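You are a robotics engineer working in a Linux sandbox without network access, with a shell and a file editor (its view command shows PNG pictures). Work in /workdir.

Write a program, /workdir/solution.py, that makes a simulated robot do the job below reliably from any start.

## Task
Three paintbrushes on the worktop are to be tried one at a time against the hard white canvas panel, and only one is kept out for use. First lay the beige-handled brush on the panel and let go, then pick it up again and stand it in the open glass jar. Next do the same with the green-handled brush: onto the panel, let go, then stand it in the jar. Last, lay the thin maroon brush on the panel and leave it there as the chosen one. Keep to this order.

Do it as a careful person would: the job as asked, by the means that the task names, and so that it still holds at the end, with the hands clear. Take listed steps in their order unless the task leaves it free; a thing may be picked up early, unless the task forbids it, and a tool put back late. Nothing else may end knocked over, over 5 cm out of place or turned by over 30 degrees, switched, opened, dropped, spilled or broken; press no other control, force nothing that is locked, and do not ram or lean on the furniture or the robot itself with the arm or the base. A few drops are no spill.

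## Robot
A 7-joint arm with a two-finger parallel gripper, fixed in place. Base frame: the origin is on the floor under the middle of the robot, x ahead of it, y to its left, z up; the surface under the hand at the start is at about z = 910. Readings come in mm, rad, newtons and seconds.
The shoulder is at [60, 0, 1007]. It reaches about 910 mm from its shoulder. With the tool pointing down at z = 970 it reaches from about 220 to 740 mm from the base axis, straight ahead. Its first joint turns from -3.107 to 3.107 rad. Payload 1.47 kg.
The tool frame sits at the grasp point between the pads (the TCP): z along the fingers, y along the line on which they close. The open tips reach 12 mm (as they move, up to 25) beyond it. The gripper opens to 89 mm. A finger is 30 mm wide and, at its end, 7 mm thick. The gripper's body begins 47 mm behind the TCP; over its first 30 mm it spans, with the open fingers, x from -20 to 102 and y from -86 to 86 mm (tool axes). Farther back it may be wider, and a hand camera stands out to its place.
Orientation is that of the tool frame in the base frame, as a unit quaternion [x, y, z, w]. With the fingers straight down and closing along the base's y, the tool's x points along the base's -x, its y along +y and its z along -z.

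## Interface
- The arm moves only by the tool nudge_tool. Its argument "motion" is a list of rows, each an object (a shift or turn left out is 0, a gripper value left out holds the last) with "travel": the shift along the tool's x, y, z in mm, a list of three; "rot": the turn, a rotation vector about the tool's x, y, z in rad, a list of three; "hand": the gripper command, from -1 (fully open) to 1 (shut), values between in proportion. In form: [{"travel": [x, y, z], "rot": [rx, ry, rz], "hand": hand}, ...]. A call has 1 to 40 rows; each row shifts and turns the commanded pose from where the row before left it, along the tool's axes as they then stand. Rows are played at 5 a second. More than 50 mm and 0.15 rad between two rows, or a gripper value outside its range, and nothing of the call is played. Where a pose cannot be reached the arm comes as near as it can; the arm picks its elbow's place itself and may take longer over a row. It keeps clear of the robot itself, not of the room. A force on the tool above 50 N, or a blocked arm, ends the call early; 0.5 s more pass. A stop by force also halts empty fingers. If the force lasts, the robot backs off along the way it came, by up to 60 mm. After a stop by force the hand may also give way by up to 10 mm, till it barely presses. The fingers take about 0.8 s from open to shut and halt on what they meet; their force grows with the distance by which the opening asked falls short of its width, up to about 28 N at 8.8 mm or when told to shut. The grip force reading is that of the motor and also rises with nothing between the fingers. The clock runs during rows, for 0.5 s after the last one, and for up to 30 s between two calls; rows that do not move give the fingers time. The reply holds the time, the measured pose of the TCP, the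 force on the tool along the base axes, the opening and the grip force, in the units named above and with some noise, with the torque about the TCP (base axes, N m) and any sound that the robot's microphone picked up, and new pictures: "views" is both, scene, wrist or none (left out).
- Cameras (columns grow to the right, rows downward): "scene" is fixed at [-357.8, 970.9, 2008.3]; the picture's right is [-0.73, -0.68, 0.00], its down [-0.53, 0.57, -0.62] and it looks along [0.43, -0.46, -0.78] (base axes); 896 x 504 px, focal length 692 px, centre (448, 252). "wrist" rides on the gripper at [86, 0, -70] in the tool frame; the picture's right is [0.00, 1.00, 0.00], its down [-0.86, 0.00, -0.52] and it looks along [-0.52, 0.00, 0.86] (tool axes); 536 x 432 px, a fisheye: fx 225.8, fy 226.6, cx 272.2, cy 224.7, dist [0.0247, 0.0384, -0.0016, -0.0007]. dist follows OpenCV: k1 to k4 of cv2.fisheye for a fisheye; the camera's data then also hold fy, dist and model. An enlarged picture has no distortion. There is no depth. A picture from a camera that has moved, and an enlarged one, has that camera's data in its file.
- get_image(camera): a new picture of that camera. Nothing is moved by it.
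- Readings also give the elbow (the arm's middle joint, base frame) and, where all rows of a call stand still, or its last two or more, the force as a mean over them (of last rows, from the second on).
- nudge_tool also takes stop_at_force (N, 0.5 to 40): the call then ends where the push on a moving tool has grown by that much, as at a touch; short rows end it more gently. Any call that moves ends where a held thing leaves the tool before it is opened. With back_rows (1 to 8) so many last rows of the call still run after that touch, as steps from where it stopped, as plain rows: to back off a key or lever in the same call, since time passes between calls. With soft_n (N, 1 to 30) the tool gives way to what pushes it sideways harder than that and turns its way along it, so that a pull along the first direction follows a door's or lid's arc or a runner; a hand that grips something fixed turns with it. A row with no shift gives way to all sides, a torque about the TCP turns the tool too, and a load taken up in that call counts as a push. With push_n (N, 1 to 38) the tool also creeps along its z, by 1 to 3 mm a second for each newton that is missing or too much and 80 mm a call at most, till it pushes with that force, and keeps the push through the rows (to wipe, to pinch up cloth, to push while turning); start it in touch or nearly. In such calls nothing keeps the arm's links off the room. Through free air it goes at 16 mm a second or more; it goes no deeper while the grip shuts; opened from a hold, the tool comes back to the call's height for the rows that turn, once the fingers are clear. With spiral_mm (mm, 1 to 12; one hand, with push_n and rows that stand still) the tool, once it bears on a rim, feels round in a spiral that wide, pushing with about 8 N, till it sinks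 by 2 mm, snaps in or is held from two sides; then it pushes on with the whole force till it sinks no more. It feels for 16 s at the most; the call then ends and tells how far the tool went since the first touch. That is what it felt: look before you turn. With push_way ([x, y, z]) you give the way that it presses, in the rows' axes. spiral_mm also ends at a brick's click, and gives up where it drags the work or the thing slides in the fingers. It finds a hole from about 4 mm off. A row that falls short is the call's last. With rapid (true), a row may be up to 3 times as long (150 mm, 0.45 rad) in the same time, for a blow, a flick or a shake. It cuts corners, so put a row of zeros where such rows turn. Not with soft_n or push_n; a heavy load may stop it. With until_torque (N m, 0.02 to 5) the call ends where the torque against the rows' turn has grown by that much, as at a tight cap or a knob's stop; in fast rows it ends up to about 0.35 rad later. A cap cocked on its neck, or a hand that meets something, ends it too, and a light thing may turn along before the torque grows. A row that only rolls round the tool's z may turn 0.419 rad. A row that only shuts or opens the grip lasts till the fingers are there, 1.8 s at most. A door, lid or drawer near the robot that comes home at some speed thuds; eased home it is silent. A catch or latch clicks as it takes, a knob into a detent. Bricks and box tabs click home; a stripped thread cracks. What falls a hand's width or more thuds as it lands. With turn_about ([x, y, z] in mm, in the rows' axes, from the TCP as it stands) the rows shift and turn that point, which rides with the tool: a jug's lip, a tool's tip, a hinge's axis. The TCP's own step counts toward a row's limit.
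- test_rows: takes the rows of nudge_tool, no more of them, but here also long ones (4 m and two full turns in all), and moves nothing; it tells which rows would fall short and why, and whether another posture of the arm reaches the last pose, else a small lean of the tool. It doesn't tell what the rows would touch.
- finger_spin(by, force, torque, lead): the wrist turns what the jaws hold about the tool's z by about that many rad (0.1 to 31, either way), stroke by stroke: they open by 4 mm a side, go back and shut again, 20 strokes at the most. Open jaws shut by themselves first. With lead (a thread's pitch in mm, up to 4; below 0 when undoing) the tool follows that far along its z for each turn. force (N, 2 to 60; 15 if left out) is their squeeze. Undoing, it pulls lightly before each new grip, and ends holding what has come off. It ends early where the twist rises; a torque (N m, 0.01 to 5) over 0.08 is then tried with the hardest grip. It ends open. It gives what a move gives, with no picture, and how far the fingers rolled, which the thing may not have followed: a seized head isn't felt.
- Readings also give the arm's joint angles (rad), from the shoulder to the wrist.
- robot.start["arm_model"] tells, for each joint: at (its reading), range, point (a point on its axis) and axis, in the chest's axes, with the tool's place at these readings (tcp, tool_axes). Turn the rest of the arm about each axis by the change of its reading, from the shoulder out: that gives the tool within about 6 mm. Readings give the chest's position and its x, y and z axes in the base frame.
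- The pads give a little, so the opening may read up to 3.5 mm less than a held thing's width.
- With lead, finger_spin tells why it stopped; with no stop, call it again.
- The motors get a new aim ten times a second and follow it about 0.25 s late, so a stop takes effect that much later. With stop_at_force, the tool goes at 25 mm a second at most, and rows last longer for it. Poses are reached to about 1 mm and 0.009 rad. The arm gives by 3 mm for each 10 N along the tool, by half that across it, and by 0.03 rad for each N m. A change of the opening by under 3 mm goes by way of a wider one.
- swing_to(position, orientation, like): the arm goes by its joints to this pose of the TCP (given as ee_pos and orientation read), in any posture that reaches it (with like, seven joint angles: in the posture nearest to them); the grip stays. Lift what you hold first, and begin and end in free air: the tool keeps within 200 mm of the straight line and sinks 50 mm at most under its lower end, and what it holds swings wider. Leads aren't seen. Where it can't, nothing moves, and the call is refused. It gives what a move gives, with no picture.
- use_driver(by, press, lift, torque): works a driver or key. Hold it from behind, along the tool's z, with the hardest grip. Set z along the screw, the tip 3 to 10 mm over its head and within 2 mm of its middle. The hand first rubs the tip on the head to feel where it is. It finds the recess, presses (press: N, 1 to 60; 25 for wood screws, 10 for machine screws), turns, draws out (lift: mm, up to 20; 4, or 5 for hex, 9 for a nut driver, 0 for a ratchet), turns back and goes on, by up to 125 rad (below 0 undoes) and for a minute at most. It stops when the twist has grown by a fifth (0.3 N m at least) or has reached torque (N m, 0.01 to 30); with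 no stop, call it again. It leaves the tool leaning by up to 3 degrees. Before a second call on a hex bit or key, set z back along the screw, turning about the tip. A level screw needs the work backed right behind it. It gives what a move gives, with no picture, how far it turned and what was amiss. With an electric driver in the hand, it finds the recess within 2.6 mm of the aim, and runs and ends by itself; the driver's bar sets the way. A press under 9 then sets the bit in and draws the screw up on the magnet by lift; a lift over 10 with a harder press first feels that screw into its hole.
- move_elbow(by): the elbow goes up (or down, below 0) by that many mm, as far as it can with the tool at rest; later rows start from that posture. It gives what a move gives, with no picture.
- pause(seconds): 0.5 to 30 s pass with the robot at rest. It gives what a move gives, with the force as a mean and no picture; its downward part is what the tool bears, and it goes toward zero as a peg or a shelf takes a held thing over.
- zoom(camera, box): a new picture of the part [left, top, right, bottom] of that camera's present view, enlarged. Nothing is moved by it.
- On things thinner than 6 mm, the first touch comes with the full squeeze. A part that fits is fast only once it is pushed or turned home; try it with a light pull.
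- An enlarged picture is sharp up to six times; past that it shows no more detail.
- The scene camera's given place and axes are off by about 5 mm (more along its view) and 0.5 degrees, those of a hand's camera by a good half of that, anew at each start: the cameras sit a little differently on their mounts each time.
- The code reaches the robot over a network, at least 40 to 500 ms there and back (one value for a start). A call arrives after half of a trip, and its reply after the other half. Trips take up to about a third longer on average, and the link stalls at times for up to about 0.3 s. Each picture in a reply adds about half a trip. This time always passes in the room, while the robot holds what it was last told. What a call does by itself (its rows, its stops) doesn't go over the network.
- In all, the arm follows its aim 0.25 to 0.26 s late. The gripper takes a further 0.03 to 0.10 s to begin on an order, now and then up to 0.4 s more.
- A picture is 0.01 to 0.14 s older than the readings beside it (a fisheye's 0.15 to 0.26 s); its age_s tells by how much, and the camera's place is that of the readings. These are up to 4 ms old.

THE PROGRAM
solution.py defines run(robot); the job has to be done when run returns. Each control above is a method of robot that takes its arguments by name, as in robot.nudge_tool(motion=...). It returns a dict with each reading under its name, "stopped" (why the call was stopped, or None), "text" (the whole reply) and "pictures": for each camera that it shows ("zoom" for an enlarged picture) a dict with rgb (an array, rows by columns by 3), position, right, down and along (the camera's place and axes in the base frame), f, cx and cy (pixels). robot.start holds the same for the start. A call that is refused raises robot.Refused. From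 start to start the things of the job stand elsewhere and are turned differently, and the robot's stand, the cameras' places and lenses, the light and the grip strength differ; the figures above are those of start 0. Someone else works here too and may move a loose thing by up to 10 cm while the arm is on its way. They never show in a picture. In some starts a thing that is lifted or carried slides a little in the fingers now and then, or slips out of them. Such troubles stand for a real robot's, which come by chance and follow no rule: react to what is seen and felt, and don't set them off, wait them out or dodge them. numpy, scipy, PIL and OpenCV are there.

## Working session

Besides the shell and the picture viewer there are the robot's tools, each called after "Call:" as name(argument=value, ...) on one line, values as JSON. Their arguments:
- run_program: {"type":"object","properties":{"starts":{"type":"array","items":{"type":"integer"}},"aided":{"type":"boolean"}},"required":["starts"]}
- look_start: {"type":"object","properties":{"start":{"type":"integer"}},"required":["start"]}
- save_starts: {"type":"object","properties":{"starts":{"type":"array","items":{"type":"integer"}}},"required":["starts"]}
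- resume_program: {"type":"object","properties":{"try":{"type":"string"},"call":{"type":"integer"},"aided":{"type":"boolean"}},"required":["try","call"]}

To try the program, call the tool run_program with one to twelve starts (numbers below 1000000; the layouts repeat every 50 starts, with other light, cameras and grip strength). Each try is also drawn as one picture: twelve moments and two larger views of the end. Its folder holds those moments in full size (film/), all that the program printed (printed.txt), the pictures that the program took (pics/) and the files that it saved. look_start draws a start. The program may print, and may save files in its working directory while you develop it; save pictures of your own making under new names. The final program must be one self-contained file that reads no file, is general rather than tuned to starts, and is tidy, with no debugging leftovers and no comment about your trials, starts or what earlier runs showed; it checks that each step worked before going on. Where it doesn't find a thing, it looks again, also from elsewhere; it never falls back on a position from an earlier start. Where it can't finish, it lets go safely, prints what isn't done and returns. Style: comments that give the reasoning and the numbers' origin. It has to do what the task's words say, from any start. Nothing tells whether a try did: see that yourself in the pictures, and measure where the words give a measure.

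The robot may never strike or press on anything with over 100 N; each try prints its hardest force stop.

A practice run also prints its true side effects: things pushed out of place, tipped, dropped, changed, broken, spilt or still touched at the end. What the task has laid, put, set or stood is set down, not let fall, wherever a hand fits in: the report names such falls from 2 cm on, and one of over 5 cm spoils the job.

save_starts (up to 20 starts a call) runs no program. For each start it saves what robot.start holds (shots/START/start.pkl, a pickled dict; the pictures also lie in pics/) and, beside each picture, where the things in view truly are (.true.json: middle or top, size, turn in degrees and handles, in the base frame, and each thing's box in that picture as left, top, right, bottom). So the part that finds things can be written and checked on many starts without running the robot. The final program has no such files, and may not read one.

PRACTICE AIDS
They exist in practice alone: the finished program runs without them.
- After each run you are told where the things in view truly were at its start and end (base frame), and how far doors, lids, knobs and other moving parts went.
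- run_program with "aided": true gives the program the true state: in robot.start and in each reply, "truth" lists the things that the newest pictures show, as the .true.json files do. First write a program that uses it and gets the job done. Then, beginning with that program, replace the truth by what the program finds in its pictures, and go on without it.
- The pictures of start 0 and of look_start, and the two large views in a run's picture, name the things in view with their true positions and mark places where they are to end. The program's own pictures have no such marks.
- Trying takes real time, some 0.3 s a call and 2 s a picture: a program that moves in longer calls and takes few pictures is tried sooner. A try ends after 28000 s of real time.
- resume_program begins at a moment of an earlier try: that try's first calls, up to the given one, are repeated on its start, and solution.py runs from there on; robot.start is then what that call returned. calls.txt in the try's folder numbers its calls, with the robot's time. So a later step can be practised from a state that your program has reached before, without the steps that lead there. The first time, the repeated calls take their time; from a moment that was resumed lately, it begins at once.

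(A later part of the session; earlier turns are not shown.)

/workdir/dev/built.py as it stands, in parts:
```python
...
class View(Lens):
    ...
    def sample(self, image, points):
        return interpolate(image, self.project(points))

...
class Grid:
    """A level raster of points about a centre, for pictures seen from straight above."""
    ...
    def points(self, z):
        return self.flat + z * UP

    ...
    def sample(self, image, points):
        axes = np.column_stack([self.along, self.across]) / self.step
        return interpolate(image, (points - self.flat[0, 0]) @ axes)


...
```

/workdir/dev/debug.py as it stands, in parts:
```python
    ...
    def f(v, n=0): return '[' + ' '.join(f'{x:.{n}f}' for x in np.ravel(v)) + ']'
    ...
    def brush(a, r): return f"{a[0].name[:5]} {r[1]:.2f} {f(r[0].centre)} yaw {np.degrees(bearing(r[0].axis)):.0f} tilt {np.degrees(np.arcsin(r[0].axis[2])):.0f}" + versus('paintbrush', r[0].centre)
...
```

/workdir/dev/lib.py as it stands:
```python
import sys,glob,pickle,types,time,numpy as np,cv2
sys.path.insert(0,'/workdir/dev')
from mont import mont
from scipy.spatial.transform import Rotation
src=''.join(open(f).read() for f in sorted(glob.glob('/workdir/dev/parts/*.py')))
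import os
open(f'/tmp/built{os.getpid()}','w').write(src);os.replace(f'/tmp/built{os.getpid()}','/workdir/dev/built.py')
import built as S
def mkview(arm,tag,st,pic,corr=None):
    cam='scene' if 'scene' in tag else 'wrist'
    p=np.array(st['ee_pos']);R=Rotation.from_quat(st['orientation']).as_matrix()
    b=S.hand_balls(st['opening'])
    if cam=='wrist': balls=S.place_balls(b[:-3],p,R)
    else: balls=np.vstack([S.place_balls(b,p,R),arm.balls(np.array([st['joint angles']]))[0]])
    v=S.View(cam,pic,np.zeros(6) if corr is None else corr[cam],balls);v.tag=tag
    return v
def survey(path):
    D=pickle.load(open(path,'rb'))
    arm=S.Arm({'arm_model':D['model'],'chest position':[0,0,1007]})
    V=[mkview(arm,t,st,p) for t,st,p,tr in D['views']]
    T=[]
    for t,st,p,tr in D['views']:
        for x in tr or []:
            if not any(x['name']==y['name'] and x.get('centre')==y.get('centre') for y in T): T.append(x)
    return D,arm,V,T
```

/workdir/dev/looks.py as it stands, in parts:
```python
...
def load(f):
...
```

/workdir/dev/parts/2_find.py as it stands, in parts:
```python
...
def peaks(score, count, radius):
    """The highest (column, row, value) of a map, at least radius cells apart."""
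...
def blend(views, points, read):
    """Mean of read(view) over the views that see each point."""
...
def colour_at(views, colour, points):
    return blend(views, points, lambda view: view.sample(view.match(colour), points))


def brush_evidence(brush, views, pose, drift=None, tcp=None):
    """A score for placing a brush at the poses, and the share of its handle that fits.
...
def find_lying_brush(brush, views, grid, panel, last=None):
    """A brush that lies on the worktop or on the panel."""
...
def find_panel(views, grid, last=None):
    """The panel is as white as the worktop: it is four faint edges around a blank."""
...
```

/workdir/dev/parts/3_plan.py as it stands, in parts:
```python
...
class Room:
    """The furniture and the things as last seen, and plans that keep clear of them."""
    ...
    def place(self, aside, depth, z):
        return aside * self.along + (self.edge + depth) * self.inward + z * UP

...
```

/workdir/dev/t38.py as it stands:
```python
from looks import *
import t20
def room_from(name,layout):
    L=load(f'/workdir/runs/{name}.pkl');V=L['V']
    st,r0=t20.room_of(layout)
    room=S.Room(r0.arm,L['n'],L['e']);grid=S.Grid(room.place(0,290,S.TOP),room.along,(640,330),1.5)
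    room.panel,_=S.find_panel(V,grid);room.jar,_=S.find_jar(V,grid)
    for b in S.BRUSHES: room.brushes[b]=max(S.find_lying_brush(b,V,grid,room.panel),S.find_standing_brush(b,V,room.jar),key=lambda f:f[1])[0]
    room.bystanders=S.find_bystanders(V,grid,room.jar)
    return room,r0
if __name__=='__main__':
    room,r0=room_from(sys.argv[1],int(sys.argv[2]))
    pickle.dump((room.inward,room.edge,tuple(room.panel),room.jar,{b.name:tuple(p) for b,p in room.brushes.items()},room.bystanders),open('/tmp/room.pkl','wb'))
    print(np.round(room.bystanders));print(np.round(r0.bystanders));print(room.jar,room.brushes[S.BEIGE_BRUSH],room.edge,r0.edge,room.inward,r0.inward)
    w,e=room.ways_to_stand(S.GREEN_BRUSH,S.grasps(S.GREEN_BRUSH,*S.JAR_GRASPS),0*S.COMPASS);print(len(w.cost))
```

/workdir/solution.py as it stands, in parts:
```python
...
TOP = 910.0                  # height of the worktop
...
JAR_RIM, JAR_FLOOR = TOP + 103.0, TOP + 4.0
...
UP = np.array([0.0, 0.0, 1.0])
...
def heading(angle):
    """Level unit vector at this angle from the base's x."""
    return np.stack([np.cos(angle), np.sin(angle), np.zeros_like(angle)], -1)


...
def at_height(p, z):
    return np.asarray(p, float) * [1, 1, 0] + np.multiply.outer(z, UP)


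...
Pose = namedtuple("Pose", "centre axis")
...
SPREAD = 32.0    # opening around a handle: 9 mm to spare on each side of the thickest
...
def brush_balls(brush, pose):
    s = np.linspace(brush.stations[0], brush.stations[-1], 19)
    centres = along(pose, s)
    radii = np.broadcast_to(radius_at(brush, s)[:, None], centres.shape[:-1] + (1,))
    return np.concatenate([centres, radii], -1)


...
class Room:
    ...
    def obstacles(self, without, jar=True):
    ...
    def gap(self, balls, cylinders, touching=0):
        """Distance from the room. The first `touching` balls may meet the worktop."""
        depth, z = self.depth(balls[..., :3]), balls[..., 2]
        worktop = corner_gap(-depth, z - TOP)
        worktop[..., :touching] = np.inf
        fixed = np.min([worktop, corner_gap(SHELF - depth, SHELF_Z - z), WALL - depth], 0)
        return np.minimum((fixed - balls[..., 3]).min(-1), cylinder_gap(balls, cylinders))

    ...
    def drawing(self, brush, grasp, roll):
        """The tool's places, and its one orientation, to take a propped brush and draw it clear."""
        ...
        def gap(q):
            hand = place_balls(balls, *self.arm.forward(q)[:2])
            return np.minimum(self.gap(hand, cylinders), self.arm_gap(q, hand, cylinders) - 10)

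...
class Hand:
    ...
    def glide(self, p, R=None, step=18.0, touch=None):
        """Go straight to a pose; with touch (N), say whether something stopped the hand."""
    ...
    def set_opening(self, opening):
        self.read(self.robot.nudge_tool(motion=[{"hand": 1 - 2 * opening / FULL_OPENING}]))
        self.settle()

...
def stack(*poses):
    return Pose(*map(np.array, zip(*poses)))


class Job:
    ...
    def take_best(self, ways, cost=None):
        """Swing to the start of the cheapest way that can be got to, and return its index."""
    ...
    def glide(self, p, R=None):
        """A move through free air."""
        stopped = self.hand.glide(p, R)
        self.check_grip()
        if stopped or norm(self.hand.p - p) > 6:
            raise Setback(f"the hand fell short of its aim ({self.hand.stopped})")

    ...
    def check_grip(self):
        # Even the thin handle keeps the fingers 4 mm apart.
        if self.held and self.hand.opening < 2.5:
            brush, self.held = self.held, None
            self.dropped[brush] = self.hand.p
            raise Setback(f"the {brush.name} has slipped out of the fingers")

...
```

Call:
resume_program(try="028_start242", call=114, aided=true)

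```text
start 242: the program ran to its end; ended at 455 s after 187 calls; force stops 0; side effects: none; picture: runs/032_start242/film.png
truly, at the start (base frame, mm): flat paintbrush middle [105.0, 488.0, 917.0], turned 69.0 degrees; small canvas panel middle [342.0, 262.0, 912.0], turned 145.0 degrees; flat paintbrush middle [210.0, 592.0, 917.0], turned 135.0 degrees; short maroon paintbrush middle [486.0, 460.0, 914.0], turned -179.0 degrees; rubber stamp middle [462.0, 144.0, 949.0], turned -45.0 degrees; ink pad middle [550.0, 239.0, 918.0], turned -45.0 degrees; green paint pump head middle [699.0, 438.0, 1095.0], slid to -0.0 (shut 0.0, open 20.0); green paint pump middle [714.0, 453.0, 988.0], turned -45.0 degrees; mixing cup middle [552.0, 615.0, 936.0], turned 135.0 degrees; mixing cup middle [663.0, 578.0, 936.0], turned 135.0 degrees
truly, at the end (base frame, mm): flat paintbrush middle [134.0, 760.0, 1023.0], turned 140.0 degrees; small canvas panel middle [346.0, 262.0, 912.0], turned 146.0 degrees; brush jar top [151.0, 746.0, 914.0], turned -40.0 degrees; flat paintbrush middle [160.0, 726.0, 1026.0], turned -96.0 degrees; short maroon paintbrush middle [348.0, 259.0, 918.0], turned 93.0 degrees; water mister middle [405.0, 681.0, 1022.0], turned -125.0 degrees; glass jar middle [151.0, 746.0, 961.0], turned -40.0 degrees
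truly, parts that move: green paint pump head slides from 0 (shut) to 20 (open) mm: -0 at the start, -0 to -0 on the way, -0 at the end; tap lever turns from 0 (shut) to 40 (open) degrees: -0 at the start, -0 to -0 on the way, -0 at the end; tap spout turns from 0 (shut) to 60 (open) degrees: 0 at the start, 0 to 0 on the way, 0 at the end; water mister trigger turns from 0 (shut) to 20 (open) degrees: -0 at the start, -0 to -0 on the way, -0 at the end
188 opening 12.4 [152.2, 727.5, 1080.0]
188 edge [0.70710678 0.70710678 0.        ] 326.0
453 Done: two brushes stand in the jar, the maroon one lies on the panel.
```

```bash
cd /workdir/dev; cat > prop.py <<'E'


# ---- development only: leave a brush propped ----
_run3 = run
def run(robot):
    rng = np.random.default_rng(int(robot.start['pictures']['scene']['rgb'].sum()) % 100000 + SEED)
    state = dict(carry=0, at=int(rng.choice(AT)))
    old_pick = Job.pick
    def pick(self, brush, *a):
        old_pick(self, brush, *a)
        state['carry'] += 1
        if state['carry'] != state['at']: return
        room, hand = self.room, self.hand
        cups = [c for c in room.bystanders if c[2] == 32]
        for k in range(60):
            h = heading(rng.uniform(0, 7))
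            if KINDS == 'wedge':
                e = np.radians(rng.uniform(32, 42)); axis = np.cos(e) * h + np.sin(e) * UP
                rim = at_height(room.jar + 24 * h, JAR_RIM + 6)
                pose = Pose(rim + (120 - 42 / np.cos(e)) * axis, axis)
            else:
                e = np.radians(19) * rng.choice([-1, 1]); axis = np.cos(e) * h + np.sin(e) * UP
                c = cups[rng.integers(len(cups))]
                up = axis * np.sign(e)
                rim = np.array([c[0], c[1], TOP + 62]) - 29 * h * np.sign(e)
                pose = Pose(rim - (brush.stations[-1] - 75) * up, axis)
            others = [c for c in room.obstacles(brush, jar=KINDS != 'wedge') if KINDS == 'wedge' or c[2] != 32]
            if room.gap(brush_balls(brush, pose), others, 19) < 8: continue
            room.brushes[brush] = pose
            p, R = room.drawing(brush, stack(self.grasp), np.zeros(1))
            p = p[:, [4, 3, 2, 0]]
            ways = room.ways(brush, p, np.stack([R] * 4, 1), np.zeros(1))
            del room.brushes[brush]
            if len(ways.cost): break
        else:
            print('FAULT not possible'); return
        self.take_best(ways)
        for point in p[0, 1:3]: hand.glide(point, R[0], step=6.0, touch=3.0)
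        hand.set_opening(SPREAD); hand.glide(p[0, 3], R[0]); self.refuge = p[0, 3], R[0]
        hand.set_opening(0)
        print('FAULT', KINDS, brush.name, pose.centre.round(), pose.axis.round(2))
        self.check_grip()
    Job.pick = pick
    _run3(robot)
E
cat > bp.sh <<'E'
#!/bin/sh
cd /workdir/dev; (cat parts/*.py debug.py; echo "KINDS, AT, SEED = '$1', $2, ${3:-0}"; cat prop.py) > ../solution.py; python -m py_compile ../solution.py
E
chmod +x bp.sh; ./bp.sh wedge "(2,2,4)"
```

```text
(no output)
```

Call:
run_program(starts=[142,150,151,152,153,154], aided=true)

```text
start 142: the program ran to its end; ended at 355 s after 273 calls; force stops 0; side effects: none; picture: runs/033_start142/film.png
truly, at the start (base frame, mm): flat paintbrush middle [105.0, 488.0, 917.0], turned 69.0 degrees; small canvas panel middle [342.0, 262.0, 912.0], turned 145.0 degrees; brush jar top [151.0, 746.0, 914.0], turned -40.0 degrees; flat paintbrush middle [210.0, 592.0, 917.0], turned 135.0 degrees; short maroon paintbrush middle [486.0, 460.0, 914.0], turned -179.0 degrees; rubber stamp middle [462.0, 144.0, 949.0], turned -45.0 degrees
truly, at the end (base frame, mm): flat paintbrush middle [134.0, 760.0, 1023.0], turned 136.0 degrees; small canvas panel middle [342.0, 262.0, 912.0], turned 146.0 degrees; brush jar top [151.0, 746.0, 914.0], turned -40.0 degrees; flat paintbrush middle [170.0, 736.0, 1025.0], turned -50.0 degrees; short maroon paintbrush middle [344.0, 265.0, 918.0], turned 91.0 degrees; water mister trigger middle [423.0, 706.0, 1090.0], turned to -0.0 degrees (shut 0.0, open 20.0); water mister middle [405.0, 681.0, 1022.0], turned -125.0 degrees; glass jar middle [151.0, 746.0, 961.0], turned -40.0 degrees
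truly, parts that move: water mister trigger turns from 0 (shut) to 20 (open) degrees: -0 at the start, -0 to -0 on the way, -0 at the end; green paint pump head slides from 0 (shut) to 20 (open) mm: -0 at the start, -0 to -0 on the way, -0 at the end; tap spout turns from 0 (shut) to 60 (open) degrees: 0 at the start, 0 to 0 on the way, 0 at the end; tap lever turns from 0 (shut) to 40 (open) degrees: -0 at the start, -0 to -0 on the way, -0 at the end
263 FAULT not possible
353 Done: two brushes stand in the jar, the maroon one lies on the panel.

start 150: the program ran to its end; ended at 527 s after 379 calls; force stops 0; side effects: none; picture: runs/033_start150/film.png
truly, at the start (base frame, mm): flat paintbrush middle [91.0, 490.0, 917.0], turned 130.0 degrees; small canvas panel middle [304.0, 317.0, 912.0], turned -154.0 degrees; brush jar top [319.0, 538.0, 914.0], turned 53.0 degrees; flat paintbrush middle [116.0, 579.0, 917.0], turned 126.0 degrees; short maroon paintbrush middle [484.0, 439.0, 914.0], turned 174.0 degrees
truly, at the end (base frame, mm): flat paintbrush middle [311.0, 559.0, 1024.0], turned 122.0 degrees; small canvas panel middle [309.0, 324.0, 912.0], turned -156.0 degrees; flat paintbrush middle [301.0, 550.0, 1024.0], turned 127.0 degrees; short maroon paintbrush middle [309.0, 324.0, 918.0], turned 149.0 degrees; glass jar middle [319.0, 538.0, 961.0], turned 53.0 degrees; water mister trigger middle [387.0, 671.0, 1090.0], turned to -0.0 degrees (shut 0.0, open 20.0); water mister middle [370.0, 646.0, 1022.0], turned -125.0 degrees; rubber stamp middle [426.0, 108.0, 949.0], turned -45.0 degrees; ink pad middle [515.0, 203.0, 918.0], turned -45.0 degrees
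truly, parts that move: water mister trigger turns from 0 (shut) to 20 (open) degrees: -0 at the start, -0 to -0 on the way, -0 at the end; green paint pump head slides from 0 (shut) to 20 (open) mm: -0 at the start, -0 to -0 on the way, -0 at the end
171 FAULT wedge beige brush [ 243.  518. 1059.] [-0.78 -0.22  0.59]
171 Setback: the beige brush has slipped out of the fingers
526 Done: two brushes stand in the jar, the maroon one lies on the panel.

start 151: the program ran to its end; ended at 411 s after 273 calls; force stops 0; side effects: none; picture: runs/033_start151/film.png
truly, at the start (base frame, mm): flat paintbrush middle [140.0, 390.0, 917.0], turned 161.0 degrees; small canvas panel middle [375.0, 291.0, 912.0], turned -135.0 degrees; brush jar top [238.0, 727.0, 914.0], turned -155.0 degrees; flat paintbrush middle [276.0, 501.0, 917.0], turned 158.0 degrees; short maroon paintbrush middle [509.0, 414.0, 914.0], turned -76.0 degrees; rubber stamp middle [497.0, 108.0, 949.0], turned -45.0 degrees; water mister middle [441.0, 646.0, 1022.0], turned -125.0 degrees; water mister trigger middle [458.0, 671.0, 1090.0], turned to -0.0 degrees (shut 0.0, open 20.0); ink pad middle [585.0, 203.0, 918.0], turned -45.0 degrees; green paint pump head middle [706.0, 373.0, 1095.0], slid to -0.0 (shut 0.0, open 20.0); top sink unit drawer middle [430.0, 383.0, 787.0], slid to 0.0 (shut 0.0, open 475.0); mixing cup middle [558.0, 551.0, 936.0], turned 135.0 degrees; green paint pump middle [721.0, 388.0, 988.0], turned -45.0 degrees
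truly, at the end (base frame, mm): flat paintbrush middle [226.0, 746.0, 1023.0], turned 127.0 degrees; small canvas panel middle [379.0, 293.0, 912.0], turned -135.0 degrees; brush jar top [238.0, 727.0, 914.0], turned -155.0 degrees; flat paintbrush middle [218.0, 736.0, 1024.0], turned 134.0 degrees; short maroon paintbrush middle [381.0, 292.0, 918.0], turned -79.0 degrees; water mister trigger middle [458.0, 671.0, 1090.0], turned to -0.0 degrees (shut 0.0, open 20.0); water mister middle [441.0, 646.0, 1022.0], turned -125.0 degrees; glass jar middle [238.0, 727.0, 961.0], turned -155.0 degrees
truly, parts that move: water mister trigger turns from 0 (shut) to 20 (open) degrees: -0 at the start, -0 to -0 on the way, -0 at the end; green paint pump head slides from 0 (shut) to 20 (open) mm: -0 at the start, -0 to -0 on the way, -0 at the end; top sink unit drawer slides from 0 (shut) to 475 (open) mm: 0 at the start, 0 to 0 on the way, 0 at the end; tap spout turns from 0 (shut) to 60 (open) degrees: 0 at the start, 0 to 0 on the way, 0 at the end; second sink unit drawer slides from 0 (shut) to 475 (open) mm: 0 at the start, 0 to 0 on the way, 0 at the end; tap lever turns from 0 (shut) to 40 (open) degrees: -0 at the start, -0 to -0 on the way, -0 at the end
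166 FAULT not possible
409 Done: two brushes stand in the jar, the maroon one lies on the panel.

start 152: the program ran to its end; ended at 357 s after 274 calls; force stops 0; side effects: none; picture: runs/033_start152/film.png
truly, at the start (base frame, mm): flat paintbrush middle [43.0, 462.0, 917.0], turned 139.0 degrees; small canvas panel middle [320.0, 304.0, 912.0], turned 109.0 degrees; brush jar top [161.0, 709.0, 914.0], turned 6.0 degrees; flat paintbrush middle [107.0, 580.0, 917.0], turned 163.0 degrees; short maroon paintbrush middle [425.0, 464.0, 914.0], turned 143.0 degrees; glass jar middle [161.0, 709.0, 961.0], turned 6.0 degrees; water mister trigger middle [423.0, 706.0, 1090.0], turned to -0.0 degrees (shut 0.0, open 20.0); water mister middle [405.0, 681.0, 1022.0], turned -125.0 degrees; mixing cup middle [468.0, 590.0, 936.0], turned 135.0 degrees
truly, at the end (base frame, mm): flat paintbrush middle [178.0, 723.0, 1024.0], turned 32.0 degrees; small canvas panel middle [323.0, 307.0, 912.0], turned 109.0 degrees; flat paintbrush middle [142.0, 698.0, 1024.0], turned -170.0 degrees; short maroon paintbrush middle [323.0, 304.0, 918.0], turned 164.0 degrees; glass jar middle [161.0, 709.0, 961.0], turned 6.0 degrees; water mister trigger middle [423.0, 706.0, 1090.0], turned to -0.0 degrees (shut 0.0, open 20.0); water mister middle [405.0, 681.0, 1022.0], turned -125.0 degrees; mixing cup middle [468.0, 590.0, 936.0], turned 135.0 degrees; green paint pump head middle [616.0, 412.0, 1095.0], slid to -0.0 (shut 0.0, open 20.0)
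truly, parts that move: water mister trigger turns from 0 (shut) to 20 (open) degrees: -0 at the start, -0 to -0 on the way, -0 at the end; green paint pump head slides from 0 (shut) to 20 (open) mm: -0 at the start, -0 to -0 on the way, -0 at the end; top sink unit drawer slides from 0 (shut) to 475 (open) mm: 0 at the start, 0 to 0 on the way, 0 at the end; second sink unit drawer slides from 0 (shut) to 475 (open) mm: 0 at the start, 0 to 0 on the way, 0 at the end; tap spout turns from 0 (shut) to 60 (open) degrees: 0 at the start, 0 to 0 on the way, 0 at the end; tap lever turns from 0 (shut) to 40 (open) degrees: -0 at the start, -0 to -0 on the way, -0 at the end
147 FAULT not possible
356 Done: two brushes stand in the jar, the maroon one lies on the panel.

start 153: the program ran to its end; ended at 435 s after 274 calls; force stops 0; side effects: none; picture: runs/033_start153/film.png
truly, at the start (base frame, mm): flat paintbrush middle [142.0, 523.0, 917.0], turned 143.0 degrees; small canvas panel middle [373.0, 378.0, 912.0], turned -107.0 degrees; brush jar top [187.0, 731.0, 914.0], turned 82.0 degrees; flat paintbrush middle [208.0, 590.0, 917.0], turned 135.0 degrees; short maroon paintbrush middle [546.0, 473.0, 914.0], turned 139.0 degrees; rubber stamp middle [462.0, 144.0, 949.0], turned -45.0 degrees; ink pad middle [550.0, 239.0, 918.0], turned -45.0 degrees; water mister middle [405.0, 681.0, 1022.0], turned -125.0 degrees; water mister trigger middle [423.0, 706.0, 1090.0], turned to -0.0 degrees (shut 0.0, open 20.0); green paint pump head middle [697.0, 435.0, 1095.0], slid to -0.0 (shut 0.0, open 20.0); top sink unit drawer middle [395.0, 418.0, 787.0], slid to 0.0 (shut 0.0, open 475.0); mixing cup middle [549.0, 613.0, 936.0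], turned 135.0 degrees; green paint pump middle [712.0, 450.0, 988.0], turned -45.0 degrees; mixing cup middle [660.0, 576.0, 936.0], turned 135.0 degrees; glass jar middle [187.0, 731.0, 961.0], turned 82.0 degrees
truly, at the end (base frame, mm): flat paintbrush middle [168.0, 743.0, 1024.0], turned 138.0 degrees; small canvas panel middle [373.0, 378.0, 912.0], turned -107.0 degrees; brush jar top [187.0, 731.0, 914.0], turned 82.0 degrees; flat paintbrush middle [204.0, 717.0, 1024.0], turned -58.0 degrees; short maroon paintbrush middle [373.0, 375.0, 918.0], turned 127.0 degrees; glass jar middle [187.0, 731.0, 961.0], turned 82.0 degrees; water mister trigger middle [423.0, 706.0, 1090.0], turned to -0.0 degrees (shut 0.0, open 20.0); water mister middle [405.0, 681.0, 1022.0], turned -125.0 degrees
truly, parts that move: water mister trigger turns from 0 (shut) to 20 (open) degrees: -0 at the start, -0 to -0 on the way, -0 at the end; green paint pump head slides from 0 (shut) to 20 (open) mm: -0 at the start, -0 to -0 on the way, -0 at the end; top sink unit drawer slides from 0 (shut) to 475 (open) mm: 0 at the start, 0 to 0 on the way, 0 at the end; second sink unit drawer slides from 0 (shut) to 475 (open) mm: 0 at the start, 0 to 0 on the way, 0 at the end; tap spout turns from 0 (shut) to 60 (open) degrees: 0 at the start, 0 to 0 on the way, 0 at the end; tap lever turns from 0 (shut) to 40 (open) degrees: -0 at the start, -0 to -0 on the way, -0 at the end
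173 FAULT not possible
432 Done: two brushes stand in the jar, the maroon one lies on the panel.

start 154: the program ran to its end; ended at 634 s after 427 calls; force stops 0; side effects: none; picture: runs/033_start154/film.png
truly, at the start (base frame, mm): flat paintbrush middle [323.0, 339.0, 917.0], turned 83.0 degrees; small canvas panel middle [382.0, 40.0, 912.0], turned -70.0 degrees; brush jar top [554.0, 143.0, 914.0], turned -56.0 degrees; flat paintbrush middle [440.0, 368.0, 917.0], turned 90.0 degrees; short maroon paintbrush middle [608.0, 30.0, 914.0], turned 15.0 degrees; glass jar middle [554.0, 143.0, 961.0], turned -56.0 degrees; rubber stamp middle [378.0, -175.0, 949.0], turned -90.0 degrees; ink pad middle [508.0, -170.0, 918.0], turned -90.0 degrees; green paint pump head middle [677.0, -87.0, 1095.0], slid to -0.0 (shut 0.0, open 20.0); top sink unit drawer middle [525.0, 67.0, 787.0], slid to 0.0 (shut 0.0, open 475.0)
truly, at the end (base frame, mm): flat paintbrush middle [572.0, 156.0, 1023.0], turned 35.0 degrees; small canvas panel middle [380.0, 41.0, 912.0], turned -69.0 degrees; brush jar top [554.0, 143.0, 914.0], turned -56.0 degrees; flat paintbrush middle [562.0, 163.0, 1026.0], turned 38.0 degrees; short maroon paintbrush middle [380.0, 39.0, 918.0], turned -124.0 degrees; glass jar middle [554.0, 143.0, 961.0], turned -56.0 degrees; green paint pump head middle [677.0, -87.0, 1095.0], slid to -0.0 (shut 0.0, open 20.0); rubber stamp middle [378.0, -175.0, 949.0], turned -90.0 degrees; ink pad middle [508.0, -170.0, 918.0], turned -90.0 degrees; water mister trigger middle [748.0, 251.0, 1090.0], turned to -0.0 degrees (shut 0.0, open 20.0); water mister middle [718.0, 245.0, 1022.0], turned -170.0 degrees; mixing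 cup middle [698.0, 143.0, 936.0], turned 90.0 degrees; green paint pump middle [698.0, -87.0, 988.0], turned -90.0 degrees; mixing cup middle [750.0, 38.0, 936.0], turned 90.0 degrees
truly, parts that move: green paint pump head slides from 0 (shut) to 20 (open) mm: -0 at the start, -0 to -0 on the way, -0 at the end; top sink unit drawer slides from 0 (shut) to 475 (open) mm: 0 at the start, 0 to 0 on the way, 0 at the end; water mister trigger turns from 0 (shut) to 20 (open) degrees: -0 at the start, -0 to -0 on the way, -0 at the end
180 FAULT wedge beige brush [ 561.   66. 1060.] [ 0.07 -0.79  0.6 ]
180 Setback: the beige brush has slipped out of the fingers
507 Setback: no free way for the arm
632 Done: two brushes stand in the jar, the maroon one lies on the panel.
```

```bash
cd /workdir/runs; for s in 150 154; do echo == $s; awk '/FAULT/{f=1} f' 033_start$s/log.txt | grep -v "swing\|look" | head -34 | cut -c1-170; done; echo; grep -B14 -A6 "no free way" 033_start154/log.txt | cut -c1-170
```

```text
== 150
 171.0 PRINT FAULT wedge beige brush [ 243.  518. 1059.] [-0.78 -0.22  0.59]
 171.0 PRINT Setback: the beige brush has slipped out of the fingers
 172.2   nudge [223.1 513.0 1162.6] F [0.5 -0.4 0.1] open 31.9 0.1 
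 175.4 TAKE_STOCK
 179.4   nudge [105.0 614.2 1195.3] F [-0.6 0.6 0.5] open 88.8 0.1 
 198.7   panel 0.38 [303 318 914] yaw -154 err [-2 0 2] yaw -154 tilt 0
 198.7   jar 0.39 [319 540 910] err [-0 2 0] yaw 53 tilt 0
 198.7   lying_brush beige 0.35 [176 622 917] yaw 172 tilt 0 err [60 43 -0] yaw 126 tilt 0
 198.7   standing_brush beige 0.19 [337 533 1032] yaw -115 tilt 79 err [95 19 -16] yaw -163 tilt 28
 198.7   ropped_brush beige 0.89 [243 514 1048] yaw -163 tilt 29 err [1 -0 -0] yaw -163 tilt 28
 198.7   ropped_brush beige 0.89 [243 514 1048] yaw -163 tilt 29 err [1 -0 -0] yaw -163 tilt 28
 198.7   lying_brush green 0.75 [116 578 917] yaw 126 tilt 0 err [-0 -1 -0] yaw 126 tilt 0
 198.7   standing_brush green -0.00 [320 524 1026] yaw -45 tilt 69 err [78 10 -22] yaw -163 tilt 28
 198.7   lying_brush maroo 0.84 [484 438 914] yaw 174 tilt 0 err [-0 -1 0] yaw 174 tilt 1
 198.7   standing_brush maroo -0.07 [325 555 1009] yaw 121 tilt 72 err [83 41 -39] yaw -163 tilt 28
 198.7 LAY_FLAT beige brush
 231.5   nudge [543.1 33.7 1194.6] F [0.4 0.1 -0.3] open 32.0 0.1 
 237.2   ropped_brush beige 0.91 [240 515 1044] yaw -160 tilt 31 err [-2 1 -4] yaw -163 tilt 28
 246.5   nudge [221.2 500.3 1070.9] F [0.2 0.9 0.8] open 13.6 27.3 
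 252.5   held_brush beige 0.79 station 35 (slid -2) pivot -0.1 yaw -160 tilt 31 err [-0 2 -4] yaw -163 tilt 28 TRUE-in-hand [32.6 -0.2 9.3]
 252.5 PUT_ASIDE
 257.1   held_brush beige 0.87 station 30 (slid 6) pivot 2.3 yaw 151 tilt -3 err [-3 1 -4] yaw 151 tilt 41 TRUE-in-hand [32.3 -0.5 8.9]
 266.9   nudge [290.1 323.6 939.7] F [0.6 0.5 0.2] open 13.6 28.1 stopped in row 5: TOUCH
 269.3   nudge [290.4 323.4 939.7] F [-0.2 -0.1 0.7] open 32.3 0.1 
 273.3 STAND_IN_JAR beige brush
 285.8   nudge [285.6 324.4 1023.9] F [-0.2 -0.1 -0.4] open 32.3 0.0 
 291.6   lying_brush beige 0.90 [318 303 921] yaw 152 tilt 0 err [1 -0 -0] yaw 152 tilt 5
 295.3   lying_brush beige 0.89 [318 303 921] yaw 152 tilt 0 err [1 0 -0] yaw 152 tilt 5
 303.9   nudge [282.8 321.7 942.1] F [0.2 -0.2 -0.6] open 32.3 0.0 stopped in row 13: TOUCH
 308.3   nudge [282.9 321.6 942.2] F [-0.2 0.5 0.8] open 13.4 27.9 
 312.3   held_brush beige 0.85 station 26 (slid 0) pivot -0.0 yaw 151 tilt 0 err [0 -0 -1] yaw 150 tilt 13 TRUE-in-hand [12.2 0.3 42.5]
 319.3   held_brush beige 0.81 station 28 (slid -2) pivot -0.0 yaw 124 tilt 80 err [-1 -0 -1] yaw 125 tilt 83 TRUE-in-hand [12.5 -0.2 43.0]
 319.3   jar 0.53 [319 540 910] err [0 2 0] yaw 53 tilt 0
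 322.9   held_brush beige 0.80 station 28 (slid 0) pivot 0.1 yaw 124 tilt 80 err [-1 0 -2] yaw 125 tilt 83 TRUE-in-hand [12.5 -0.2 42.6]
== 154
 180.3 PRINT FAULT wedge beige brush [ 561.   66. 1060.] [ 0.07 -0.79  0.6 ]
 180.3 PRINT Setback: the beige brush has slipped out of the fingers
 181.6   nudge [561.7 52.7 1168.9] F [-0.2 0.0 -1.0] open 32.0 0.1 
 184.8 TAKE_STOCK
 190.5   nudge [508.6 360.4 1195.6] F [-0.1 -0.7 1.1] open 88.7 0.0 
 215.8   panel 0.50 [378 40 914] yaw -249 err [-2 -2 2] yaw -69 tilt 0
 215.8   jar 0.37 [554 144 910] err [0 2 0] yaw -56 tilt 0
 215.8   lying_brush beige 0.25 [588 -41 917] yaw -83 tilt 0 err [-20 -71 3] yaw 15 tilt 1
 215.8   standing_brush beige 0.48 [554 118 1021] yaw -90 tilt 63 err [-6 60 -24] yaw -86 tilt 26
 215.8   ropped_brush beige 0.83 [558 66 1044] yaw -86 tilt 25 err [-2 8 -1] yaw -86 tilt 26
 215.8   ropped_brush beige 0.88 [559 59 1045] yaw -86 tilt 24 err [-1 1 -0] yaw -86 tilt 26
 215.8   lying_brush green 0.72 [439 367 917] yaw 90 tilt 0 err [-1 -1 -0] yaw 90 tilt 0
 215.8   standing_brush green 0.01 [578 136 1021] yaw -44 tilt 63 err [18 78 -24] yaw -86 tilt 26
 215.8   lying_brush maroo 0.41 [819 -532 914] yaw 92 tilt 0 err [211 -562 0] yaw 15 tilt 1
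 215.8   standing_brush maroo 0.02 [561 134 1008] yaw -104 tilt 70 err [1 76 -37] yaw -86 tilt 26
 215.8 LAY_FLAT beige brush
 248.9   nudge [407.7 -360.3 1194.9] F [-0.3 0.5 0.1] open 32.0 0.0 
 256.5   ropped_brush beige 0.76 [559 60 1044] yaw -86 tilt 24 err [-1 2 -1] yaw -86 tilt 26
 265.4   nudge [562.1 36.2 1070.7] F [0.0 -0.5 0.8] open 13.5 27.6 
 271.5   held_brush beige 0.74 station 32 (slid -0) pivot -0.0 yaw -85 tilt 24 err [-0 1 -1] yaw -86 tilt 24 TRUE-in-hand [-30.7 0.3 14.3]
 271.5 PUT_ASIDE
 278.4   held_brush beige 0.56 station 33 (slid -1) pivot -0.7 yaw 81 tilt -1 err [-1 -3 -1] yaw 82 tilt 9 TRUE-in-hand [-30.0 -0.3 14.8]
 289.3   nudge [325.4 371.6 935.5] F [0.3 -0.5 0.9] open 13.5 28.4 stopped in row 8: TOUCH
 291.5   nudge [325.5 371.7 935.4] F [-0.3 0.1 -0.7] open 32.7 0.2 
 295.6 STAND_IN_JAR beige brush
 307.2   nudge [326.7 369.6 1021.1] F [-0.3 0.3 0.1] open 32.7 0.1 
 315.5   lying_brush beige 0.84 [322 343 917] yaw 83 tilt 0 err [0 1 -0] yaw 83 tilt 9
 319.4   lying_brush beige 0.82 [322 343 917] yaw 83 tilt 0 err [-0 1 -0] yaw 83 tilt 9
 328.7   nudge [325.3 377.0 939.1] F [-0.1 -0.4 0.9] open 32.7 0.1 stopped in row 13: TOUCH
 333.2   nudge [325.7 376.3 939.3] F [0.2 0.4 0.0] open 13.3 28.0 
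 337.4   held_brush beige 0.78 station 23 (slid 1) pivot 0.6 yaw 82 tilt -1 err [0 1 -1] yaw 83 tilt 11 TRUE-in-hand [15.4 -0.1 38.2]
 344.3   held_brush beige 0.87 station 24 (slid -2) pivot 0.1 yaw 49 tilt 80 err [0 2 -1] yaw 46 tilt 83 TRUE-in-hand [15.0 -0.4 38.1]
 344.3   jar 0.48 [554 147 910] err [-0 4 0] yaw -56 tilt 0
 348.3   held_brush beige 0.87 station 25 (slid -0) pivot 0.0 yaw 46 tilt 80 err [1 2 -1] yaw 44 tilt 83 TRUE-in-hand [15.6 -0.1 38.0]

 475.5   jar 0.39 [554 142 910] err [0 -2 0] yaw -56 tilt 0
 475.5   standing_brush beige 1.69 [571 158 1023] yaw 42 tilt 65 err [-0 1 0] yaw 37 tilt 77
 479.6   look31
 479.6   held_brush green 0.80 station 23 (slid 0) pivot 0.0 yaw 49 tilt 80 err [1 -1 -1] yaw 48 tilt 83 TRUE-in-hand [13.7 0.1 37.9]
 479.6   jar 0.34 [552 142 910] err [-2 -0 0] yaw -56 tilt 0
 479.6   standing_brush beige 1.89 [569 158 1023] yaw 40 tilt 65 err [-2 1 -0] yaw 37 tilt 77
 496.3   nudge [530.1 166.8 1067.1] F [0.1 0.3 -0.3] open 13.6 27.4 stopped in row 13: TOUCH
 497.5   look32
 497.5   jar 0.23 [556 140 910] err [2 -2 0] yaw -56 tilt 0
 499.5   nudge [530.1 166.8 1067.1] F [-0.7 0.5 -0.2] open 32.4 0.1 
 503.5   look33
 503.5   standing_brush green 1.38 [559 164 1024] yaw 36 tilt 67 err [-3 1 -2] yaw 38 tilt 69
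 503.5 TRY_ON_PANEL maroon brush
 505.5   nudge [479.2 185.7 1112.0] F [-0.7 -0.1 -0.7] open 32.4 0.1 
 506.7 PRINT Setback: no free way for the arm
 509.3 TAKE_STOCK
 512.5   swing [508 361 1195] [0.9 0.1 -0.2 1.5 -0.1 1.2 0.3] dq 0.14 
 515.1   nudge [508.0 360.6 1195.3] F [0.1 0.1 0.0] open 88.8 0.1 
 519.0   swing [388 215 1195] [0.6 -0.5 0.0 2.0 -0.2 1.3 0.4]  
 523.0   swing [547 73 1196] [0.4 -0.2 -0.2 1.8 -0.1 1.2 0.1]  
 527.4   swing [388 -71 1195] [0.4 -0.8 -0.3 2.1 -0.3 1.4 0.2]  
```

```bash
cd /workdir/dev; ls -t *.py | head -30 | tr '\n' ' '; echo; ls *.pkl 2>/dev/null | head; grep -n "TAKE_STOCK" -A24 ../runs/033_start154/log.txt | grep "look\|lying_brush maroo"; cat t62.py | head -40; cat rooms.py 2>/dev/null | head -40
```

```text
prop.py resume.py debug.py built.py t64.py t63.py ends.py t62.py t61.py t60.py t55.py t54.py t53.py t52.py t51.py t50.py lays.py t42.py t35.py t41.py t40.py t39.py t38.py t37.py t36.py faults.py t34.py lib.py t32.py t33.py 
heldlist.pkl
8-  25.6   look00
15-  25.6   lying_brush maroo 0.55 [608 31 914] yaw 15 tilt 0 err [-0 1 0] yaw 15 tilt 1
21-  64.1   look01
23-  67.9   look02
74- 215.8   look10
83- 215.8   lying_brush maroo 0.41 [819 -532 914] yaw 92 tilt 0 err [211 -562 0] yaw 15 tilt 1
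189- 535.8   look34
196- 535.8   lying_brush maroo 0.55 [608 32 914] yaw 15 tilt 0 err [-0 2 0] yaw 15 tilt 1
202- 574.8   look35
203- 574.8   lying_brush maroo 0.69 [608 32 914] yaw 15 tilt 0 err [0 2 0] yaw 15 tilt 1
204- 578.6   look36
205- 578.6   lying_brush maroo 0.69 [608 31 914] yaw 15 tilt 0 err [-0 1 0] yaw 15 tilt 1
from t38 import *
import copy
room,r0=room_from('017_start107/look00',7)
B,G,M=S.BRUSHES
h=room.hindrance(B);rng=np.random.default_rng(1)
def mister(m,way,new):
    c=[S.cylinder(m+o*way,28,0,120) for o in(-14,14)]
    return c+[S.cylinder(m+o*way,r,120,226) for o,r in (((-24,21),(-2,21),(20,18),(43,16)) if new else ((-24,21),(-2,21),(20,21),(42,21)))]
rest=room.bystanders[6:];res={0:[],1:[]}
for n in range(30):
    jar=np.array([459,739,910.])+rng.normal(0,3,3)*[1,1,0];m=np.array([364,637,910.])+rng.normal(0,2.5,3)*[1,1,0];way=S.heading(np.radians(55+rng.normal(0,4)))
    g=S.grasps(B,(20+rng.normal(0,4),),(20+rng.normal(0,2),),(1,))
    for new in (0,1):
        r=copy.copy(room);r.jar=jar;r.bystanders=mister(m,way,new)+rest
        w,e=r.ways_to_stand(B,g,h);k=np.argmin(w.cost) if len(w.cost) else None
        res[new].append('none' if k is None else '%.0f(%.0f,%.0f)'%(w.cost[k],np.degrees(e.azimuth[k]),np.degrees(e.toward[k]-e.azimuth[k])))
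for new in res: print(new,' '.join(res[new]))
```

```bash
cd /workdir/dev; cat t38.py | head -50; grep -l "def load\|def look" *.py | head; sed -n 1,30p t37.py
```

```text
from looks import *
import t20
def room_from(name,layout):
    L=load(f'/workdir/runs/{name}.pkl');V=L['V']
    st,r0=t20.room_of(layout)
    room=S.Room(r0.arm,L['n'],L['e']);grid=S.Grid(room.place(0,290,S.TOP),room.along,(640,330),1.5)
    room.panel,_=S.find_panel(V,grid);room.jar,_=S.find_jar(V,grid)
    for b in S.BRUSHES: room.brushes[b]=max(S.find_lying_brush(b,V,grid,room.panel),S.find_standing_brush(b,V,room.jar),key=lambda f:f[1])[0]
    room.bystanders=S.find_bystanders(V,grid,room.jar)
    return room,r0
if __name__=='__main__':
    room,r0=room_from(sys.argv[1],int(sys.argv[2]))
    pickle.dump((room.inward,room.edge,tuple(room.panel),room.jar,{b.name:tuple(p) for b,p in room.brushes.items()},room.bystanders),open('/tmp/room.pkl','wb'))
    print(np.round(room.bystanders));print(np.round(r0.bystanders));print(room.jar,room.brushes[S.BEIGE_BRUSH],room.edge,r0.edge,room.inward,r0.inward)
    w,e=room.ways_to_stand(S.GREEN_BRUSH,S.grasps(S.GREEN_BRUSH,*S.JAR_GRASPS),0*S.COMPASS);print(len(w.cost))
built.py
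geo.py
looks.py
old_5_job.py
from heldset import *
for name in sys.argv[1:]:
  L=load(f'/workdir/runs/{name}.pkl');b=B[L['held']]
  g=S.Pose(*L['grasp']);p,R=L['p'],L['R'];c=(true_pose(L,b)['centre']-p)@R
  old=S.climb
  def climb(score,*a):
      x=old(score,*a);print('  %.2f'%score(x[None])[0],np.round(x*[1,1,57,57,1,1],1),end='');return x
  S.climb=climb
  for k in range(8):
    new,q=S.find_held_brush(b,L['V'],g,p,R);print('  err',np.round(new.centre-c,1))
  S.climb=old
```

```bash
cd /workdir/dev; cat looks.py | head -30; sed -n 1,40p t20.py; cat > t65.py <<'E'
from looks import *
L=load('/workdir/runs/033_start154/look10.pkl');V=L['V']
room=S.Room(None,L['n'],L['e']);grid=S.Grid(room.place(0,290,S.TOP),room.along,(640,330),1.5)
panel,_=S.find_panel(V,grid);M=S.MAROON_BRUSH
true=S.Pose(np.array([608,30,914.3]),S.heading(np.radians(15.)))
oldp=S.peaks
def pk(*a):
    r=oldp(*a);print([(grid.point(c,w,0.)[:2].round(),round(v,2)) for c,w,v in r]);return r
S.peaks=pk
for last in(None,true):
    p,s=S.find_lying_brush(M,V,grid,panel,last);print(p,s,S.brush_evidence(M,V,p))
print(S.brush_evidence(M,V,true))
col=S.colour_at(V,M.colour,grid.points(916.))
rgb=np.dstack([S.blend(V,grid.points(916.),lambda v:v.sample(v.data['rgb'][...,k],grid.points(916.))) for k in(2,1,0)])
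cv2.imwrite('m.png',np.vstack([rgb,np.dstack([col*255]*3)]).astype(np.uint8))
E
python t65.py
```

```text
from lib import *
def load(f):
    L=pickle.load(open(f,'rb'));V=[]
    for cam,data,free in L['views']:
        v=S.View.__new__(S.View)
        S.View.__init__(v,cam,data,L['corr'][cam],np.array([[0,0,-9e3,1.]]))
        h,w=data['rgb'].shape[:2]
        v.free=np.unpackbits(free)[:h*w].reshape(h,w).astype(np.float32)
        if L['kind']=='look' and cam=='wrist': v.free=S.View(cam,data,L['corr'][cam],S.place_balls(S.hand_balls(L['opening'])[:-3],L['p'],L['R'])).free
        rgb=data['rgb'].astype(np.float32)+8;room=rgb[::2,::2][v.free[::2,::2]>0];g=room.min(1);lo,hi=np.percentile(g,(65,92))
        v.shade=np.log(rgb/np.median(room[(g>=lo)&(g<=hi)],0))
        V.append(v)
    L['V']=V
    return L
def newest(L,word):
    """truth entries of the newest pictures, by name"""
    out=[]
    for x in L['truth'] or []:
        if word in x['name'] and 'centre' in x and not any(S.norm(np.array(x['centre'])-y['centre'])<3 for y in out): out.append(x)
    return out
def show(files,out='m.png',H=330,cols=3):
    ims=[]
    for f in files:
        L=load(f if f.startswith('/') else f'/workdir/runs/{f}.pkl')
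        for v in L['V']:
            im=v.data['rgb'][...,::-1].copy();c,_=cv2.findContours(np.uint8(v.free),cv2.RETR_LIST,cv2.CHAIN_APPROX_NONE);cv2.drawContours(im,c,-1,(255,255,0),1);ims.append(im)
    mont(ims,out,cols,H)
if __name__=='__main__': show(sys.argv[1:])
from lib import *
import json
def truth(s):
    st=pickle.load(open(f'/workdir/shots/{s}/start.pkl','rb'))
    f=(glob.glob(f'/workdir/runs/006_start{s}/views.pkl')+glob.glob(f'/workdir/runs/006_start{s+50}/views.pkl')+glob.glob(f'/workdir/runs/005_start{s}/views.pkl'))[0]
    D=pickle.load(open(f,'rb'));T=[]
    for v in D['views']:
        for x in v[3] or []:
            if not any(x['name']==y['name'] and x.get('centre')==y.get('centre') for y in T): T.append(x)
    st=dict(D['views'][0][1],pictures={'scene':D['views'][0][2],'wrist':D['views'][1][2]},arm_model=D['model'])
    return st,T
def room_of(s,oriented=True):
    st,T=truth(s);arm=S.Arm(st)
    V=[mkview(arm,c,st,st['pictures'][c]) for c in('scene','wrist')]
    room=S.Room(arm,*S.find_front_edge(V));room.bystanders=[];flat=[]
    for x in T:
        if 'centre' not in x or 'yaw' not in x: continue
        c=np.array(x['centre']);d=S.heading(np.radians(x['yaw']));n=x['name'];cy=S.cylinder
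        if n=='glass jar': room.jar=S.at_height(c,910.)
        if 'canvas' in n: room.panel=S.Pose(S.at_height(c,914.),np.cross(S.UP,d))
        if n=='flat paintbrush': flat.append(S.Pose(c,d))
        if 'maroon' in n: room.brushes[S.MAROON_BRUSH]=S.Pose(c,d)
        if n=='water mister':
            m=c+9*d
            room.bystanders+=([cy(m-o*d,28,0,120) for o in(-14,14)]+[cy(m-o*d,21,120,226) for o in(-24,-2,20,42)]) if oriented else [cy(m,44,0,226),cy(m,62,150,226)]
        if n=='green paint pump': room.bystanders+=[cy(c,54,0,200),cy(c,82,165,200)]
        if n=='rubber stamp': room.bystanders+=[cy(c,35,0,25),cy(c,20,0,80)]
        if n=='mixing cup': room.bystanders+=[cy(c,32,0,53)]
    for b,p in zip((S.BEIGE_BRUSH,S.GREEN_BRUSH),flat): room.brushes[b]=p
    return st,room
if __name__=='__main__':
  for s in range(20):
    out='%2d'%s
    for oriented in (True,False):
        st,room=room_of(s,oriented)
        if room.jar is None: out+=' no jar';break
        t=time.time();B=S.BEIGE_BRUSH
        G=S.grasps(B,(20,35,46),(20,35,45),(1,))
        w,e=room.ways_to_stand(B,G)
        if oriented: out+=' jar r%.0f d%.0f'%(S.norm((room.jar-room.arm.shoulder)[:2]),room.depth(room.jar))
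[(array([ 817., -634.]), 0.48), (array([ 817., -548.]), 0.47), (array([ 817., -592.]), 0.47), (array([ 817., -508.]), 0.44)]
Pose(centre=array([ 819.09758068, -527.8235043 ,  914.3       ]), axis=array([-0.01226333,  0.9999248 ,  0.        ])) 0.46732400133718854 (np.float64(1.8812362286442297), np.float64(0.31222716188119126))
[(array([ 817., -634.]), 0.48), (array([ 817., -548.]), 0.47), (array([ 817., -592.]), 0.47), (array([ 817., -508.]), 0.44)]
Pose(centre=array([607.82966347,  31.43761522, 914.3       ]), axis=array([0.96516583, 0.26163892, 0.        ])) 0.4960939757217317 (np.float64(9.929325177793917), np.float64(0.4953494551619129))
(np.float64(7.894398078184707), np.float64(0.4362697262735762))
```

View /workdir/dev/m.png

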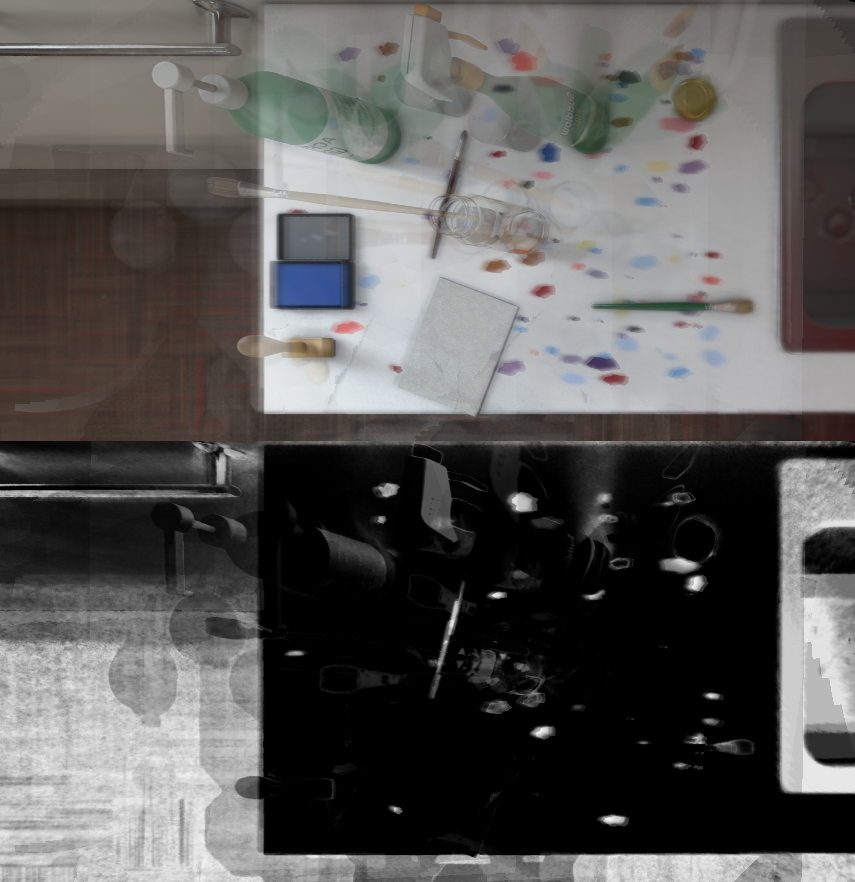

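```bash
cd /workdir/dev; ls -d ../runs/*/look00.pkl | wc -l; nproc; cat > t66.py <<'E'
from looks import *
from multiprocessing import Pool
cv2.setNumThreads(1)
def fitmap(colour,grid,two):
    angles, bar = np.radians(np.arange(0, 180, 4)), S.Grid(0 * S.UP, grid.along, (80, 80), grid.step)
    fit=np.full(colour.shape,-1.)
    for angle in angles:
        l, w = (bar.flat @ S.heading(way) for way in (angle, angle + np.pi / 2))
        def mean(m): m=m&(np.abs(l)<75); return cv2.filter2D(colour,-1,m/m.sum())
        core,a,b=mean(np.abs(w)<4),mean(np.abs(w-12)<3),mean(np.abs(w+12)<3)
        fit=np.maximum(fit,core-(np.maximum(a,b) if two else (a+b)/2))
    return fit
def one(f):
    try: L=load(f)
    except Exception as x: return None
    if L['kind']!='survey': return None
    V=L['V'];room=S.Room(None,L['n'],L['e']);grid=S.Grid(room.place(0,290,S.TOP),room.along,(640,330),1.5)
    T=[x for x in L['truth'] or [] if 'maroon' in x['name'] and 'centre' in x]
    M=S.MAROON_BRUSH
    if T: true=S.Pose(np.array(T[0]['centre']),S.heading(np.radians(T[0]['yaw'])))
    else: true=S.find_lying_brush(M,V,grid,S.find_panel(V,grid)[0])[0]
    col=np.float32(S.colour_at(V,M.colour,grid.points(916.)));out=[]
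    for two in(0,1):
        P=S.peaks(fitmap(col,grid,two),14,40/1.5)
        ok=[]
        for c,r,v in P:
            d=grid.point(c,r,true.centre[2])-true.centre
            ok.append(abs(d@true.axis)<110 and abs(d@np.cross(S.UP,true.axis))<6)
        k=ok.index(True) if any(ok) else 99
        out.append((k,P[k][2] if k<99 else 0,max([p[2] for p,o in zip(P,ok) if not o])))
    return f.split('/')[-2],out
if __name__=='__main__':
    F=sorted(glob.glob('/workdir/runs/*/look00.pkl'))+['/workdir/runs/033_start154/look10.pkl']
    with Pool(4) as p: R=[r for r in p.map(one,F) if r]
    pickle.dump(R,open('/tmp/r66.pkl','wb'))
    for n,o in sorted(R,key=lambda r:r[1][0][1]-r[1][0][2])[:22]: print(n,*['rank %d true %.2f false %.2f |'%x for x in o])
    print(len(R),np.sort([r[1][1][1]-r[1][1][2] for r in R])[:10].round(2),np.sort([r[1][1][0] for r in R])[-5:])
E
time python t66.py
```

```text
63
2
033_start154 rank 5 true 0.42 false 0.48 | rank 2 true 0.41 false 0.47 |
014_start118 rank 1 true 0.46 false 0.49 | rank 0 true 0.46 false 0.41 |
015_start109 rank 1 true 0.64 false 0.65 | rank 1 true 0.63 false 0.64 |
033_start154 rank 2 true 0.47 false 0.47 | rank 2 true 0.46 false 0.47 |
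013_start64 rank 0 true 0.65 false 0.64 | rank 0 true 0.65 false 0.55 |
020_start39 rank 0 true 0.51 false 0.44 | rank 0 true 0.51 false 0.28 |
033_start142 rank 0 true 0.64 false 0.55 | rank 0 true 0.64 false 0.45 |
013_start17 rank 0 true 0.79 false 0.68 | rank 0 true 0.79 false 0.68 |
011_start9 rank 0 true 0.61 false 0.50 | rank 0 true 0.61 false 0.47 |
015_start105 rank 0 true 0.67 false 0.56 | rank 0 true 0.67 false 0.49 |
015_start107 rank 0 true 0.68 false 0.56 | rank 0 true 0.67 false 0.56 |
013_start18 rank 0 true 0.56 false 0.45 | rank 0 true 0.56 false 0.35 |
013_start19 rank 0 true 0.57 false 0.45 | rank 0 true 0.56 false 0.43 |
017_start57 rank 0 true 0.67 false 0.55 | rank 0 true 0.66 false 0.44 |
016_start105 rank 0 true 0.67 false 0.54 | rank 0 true 0.67 false 0.48 |
008_start2 rank 0 true 0.67 false 0.54 | rank 0 true 0.67 false 0.53 |
017_start107 rank 0 true 0.68 false 0.54 | rank 0 true 0.68 false 0.54 |
012_start12 rank 0 true 0.77 false 0.62 | rank 0 true 0.77 false 0.51 |
015_start103 rank 0 true 0.66 false 0.50 | rank 0 true 0.66 false 0.39 |
012_start14 rank 0 true 0.63 false 0.47 | rank 0 true 0.63 false 0.43 |
009_start2 rank 0 true 0.67 false 0.51 | rank 0 true 0.67 false 0.50 |
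016_start107 rank 0 true 0.68 false 0.52 | rank 0 true 0.67 false 0.52 |
64 [-0.06 -0.01 -0.01  0.05  0.1   0.11  0.11  0.13  0.13  0.13] [0 0 1 2 2]
real	3m38.201s
user	6m34.956s
sys	0m17.147s
```

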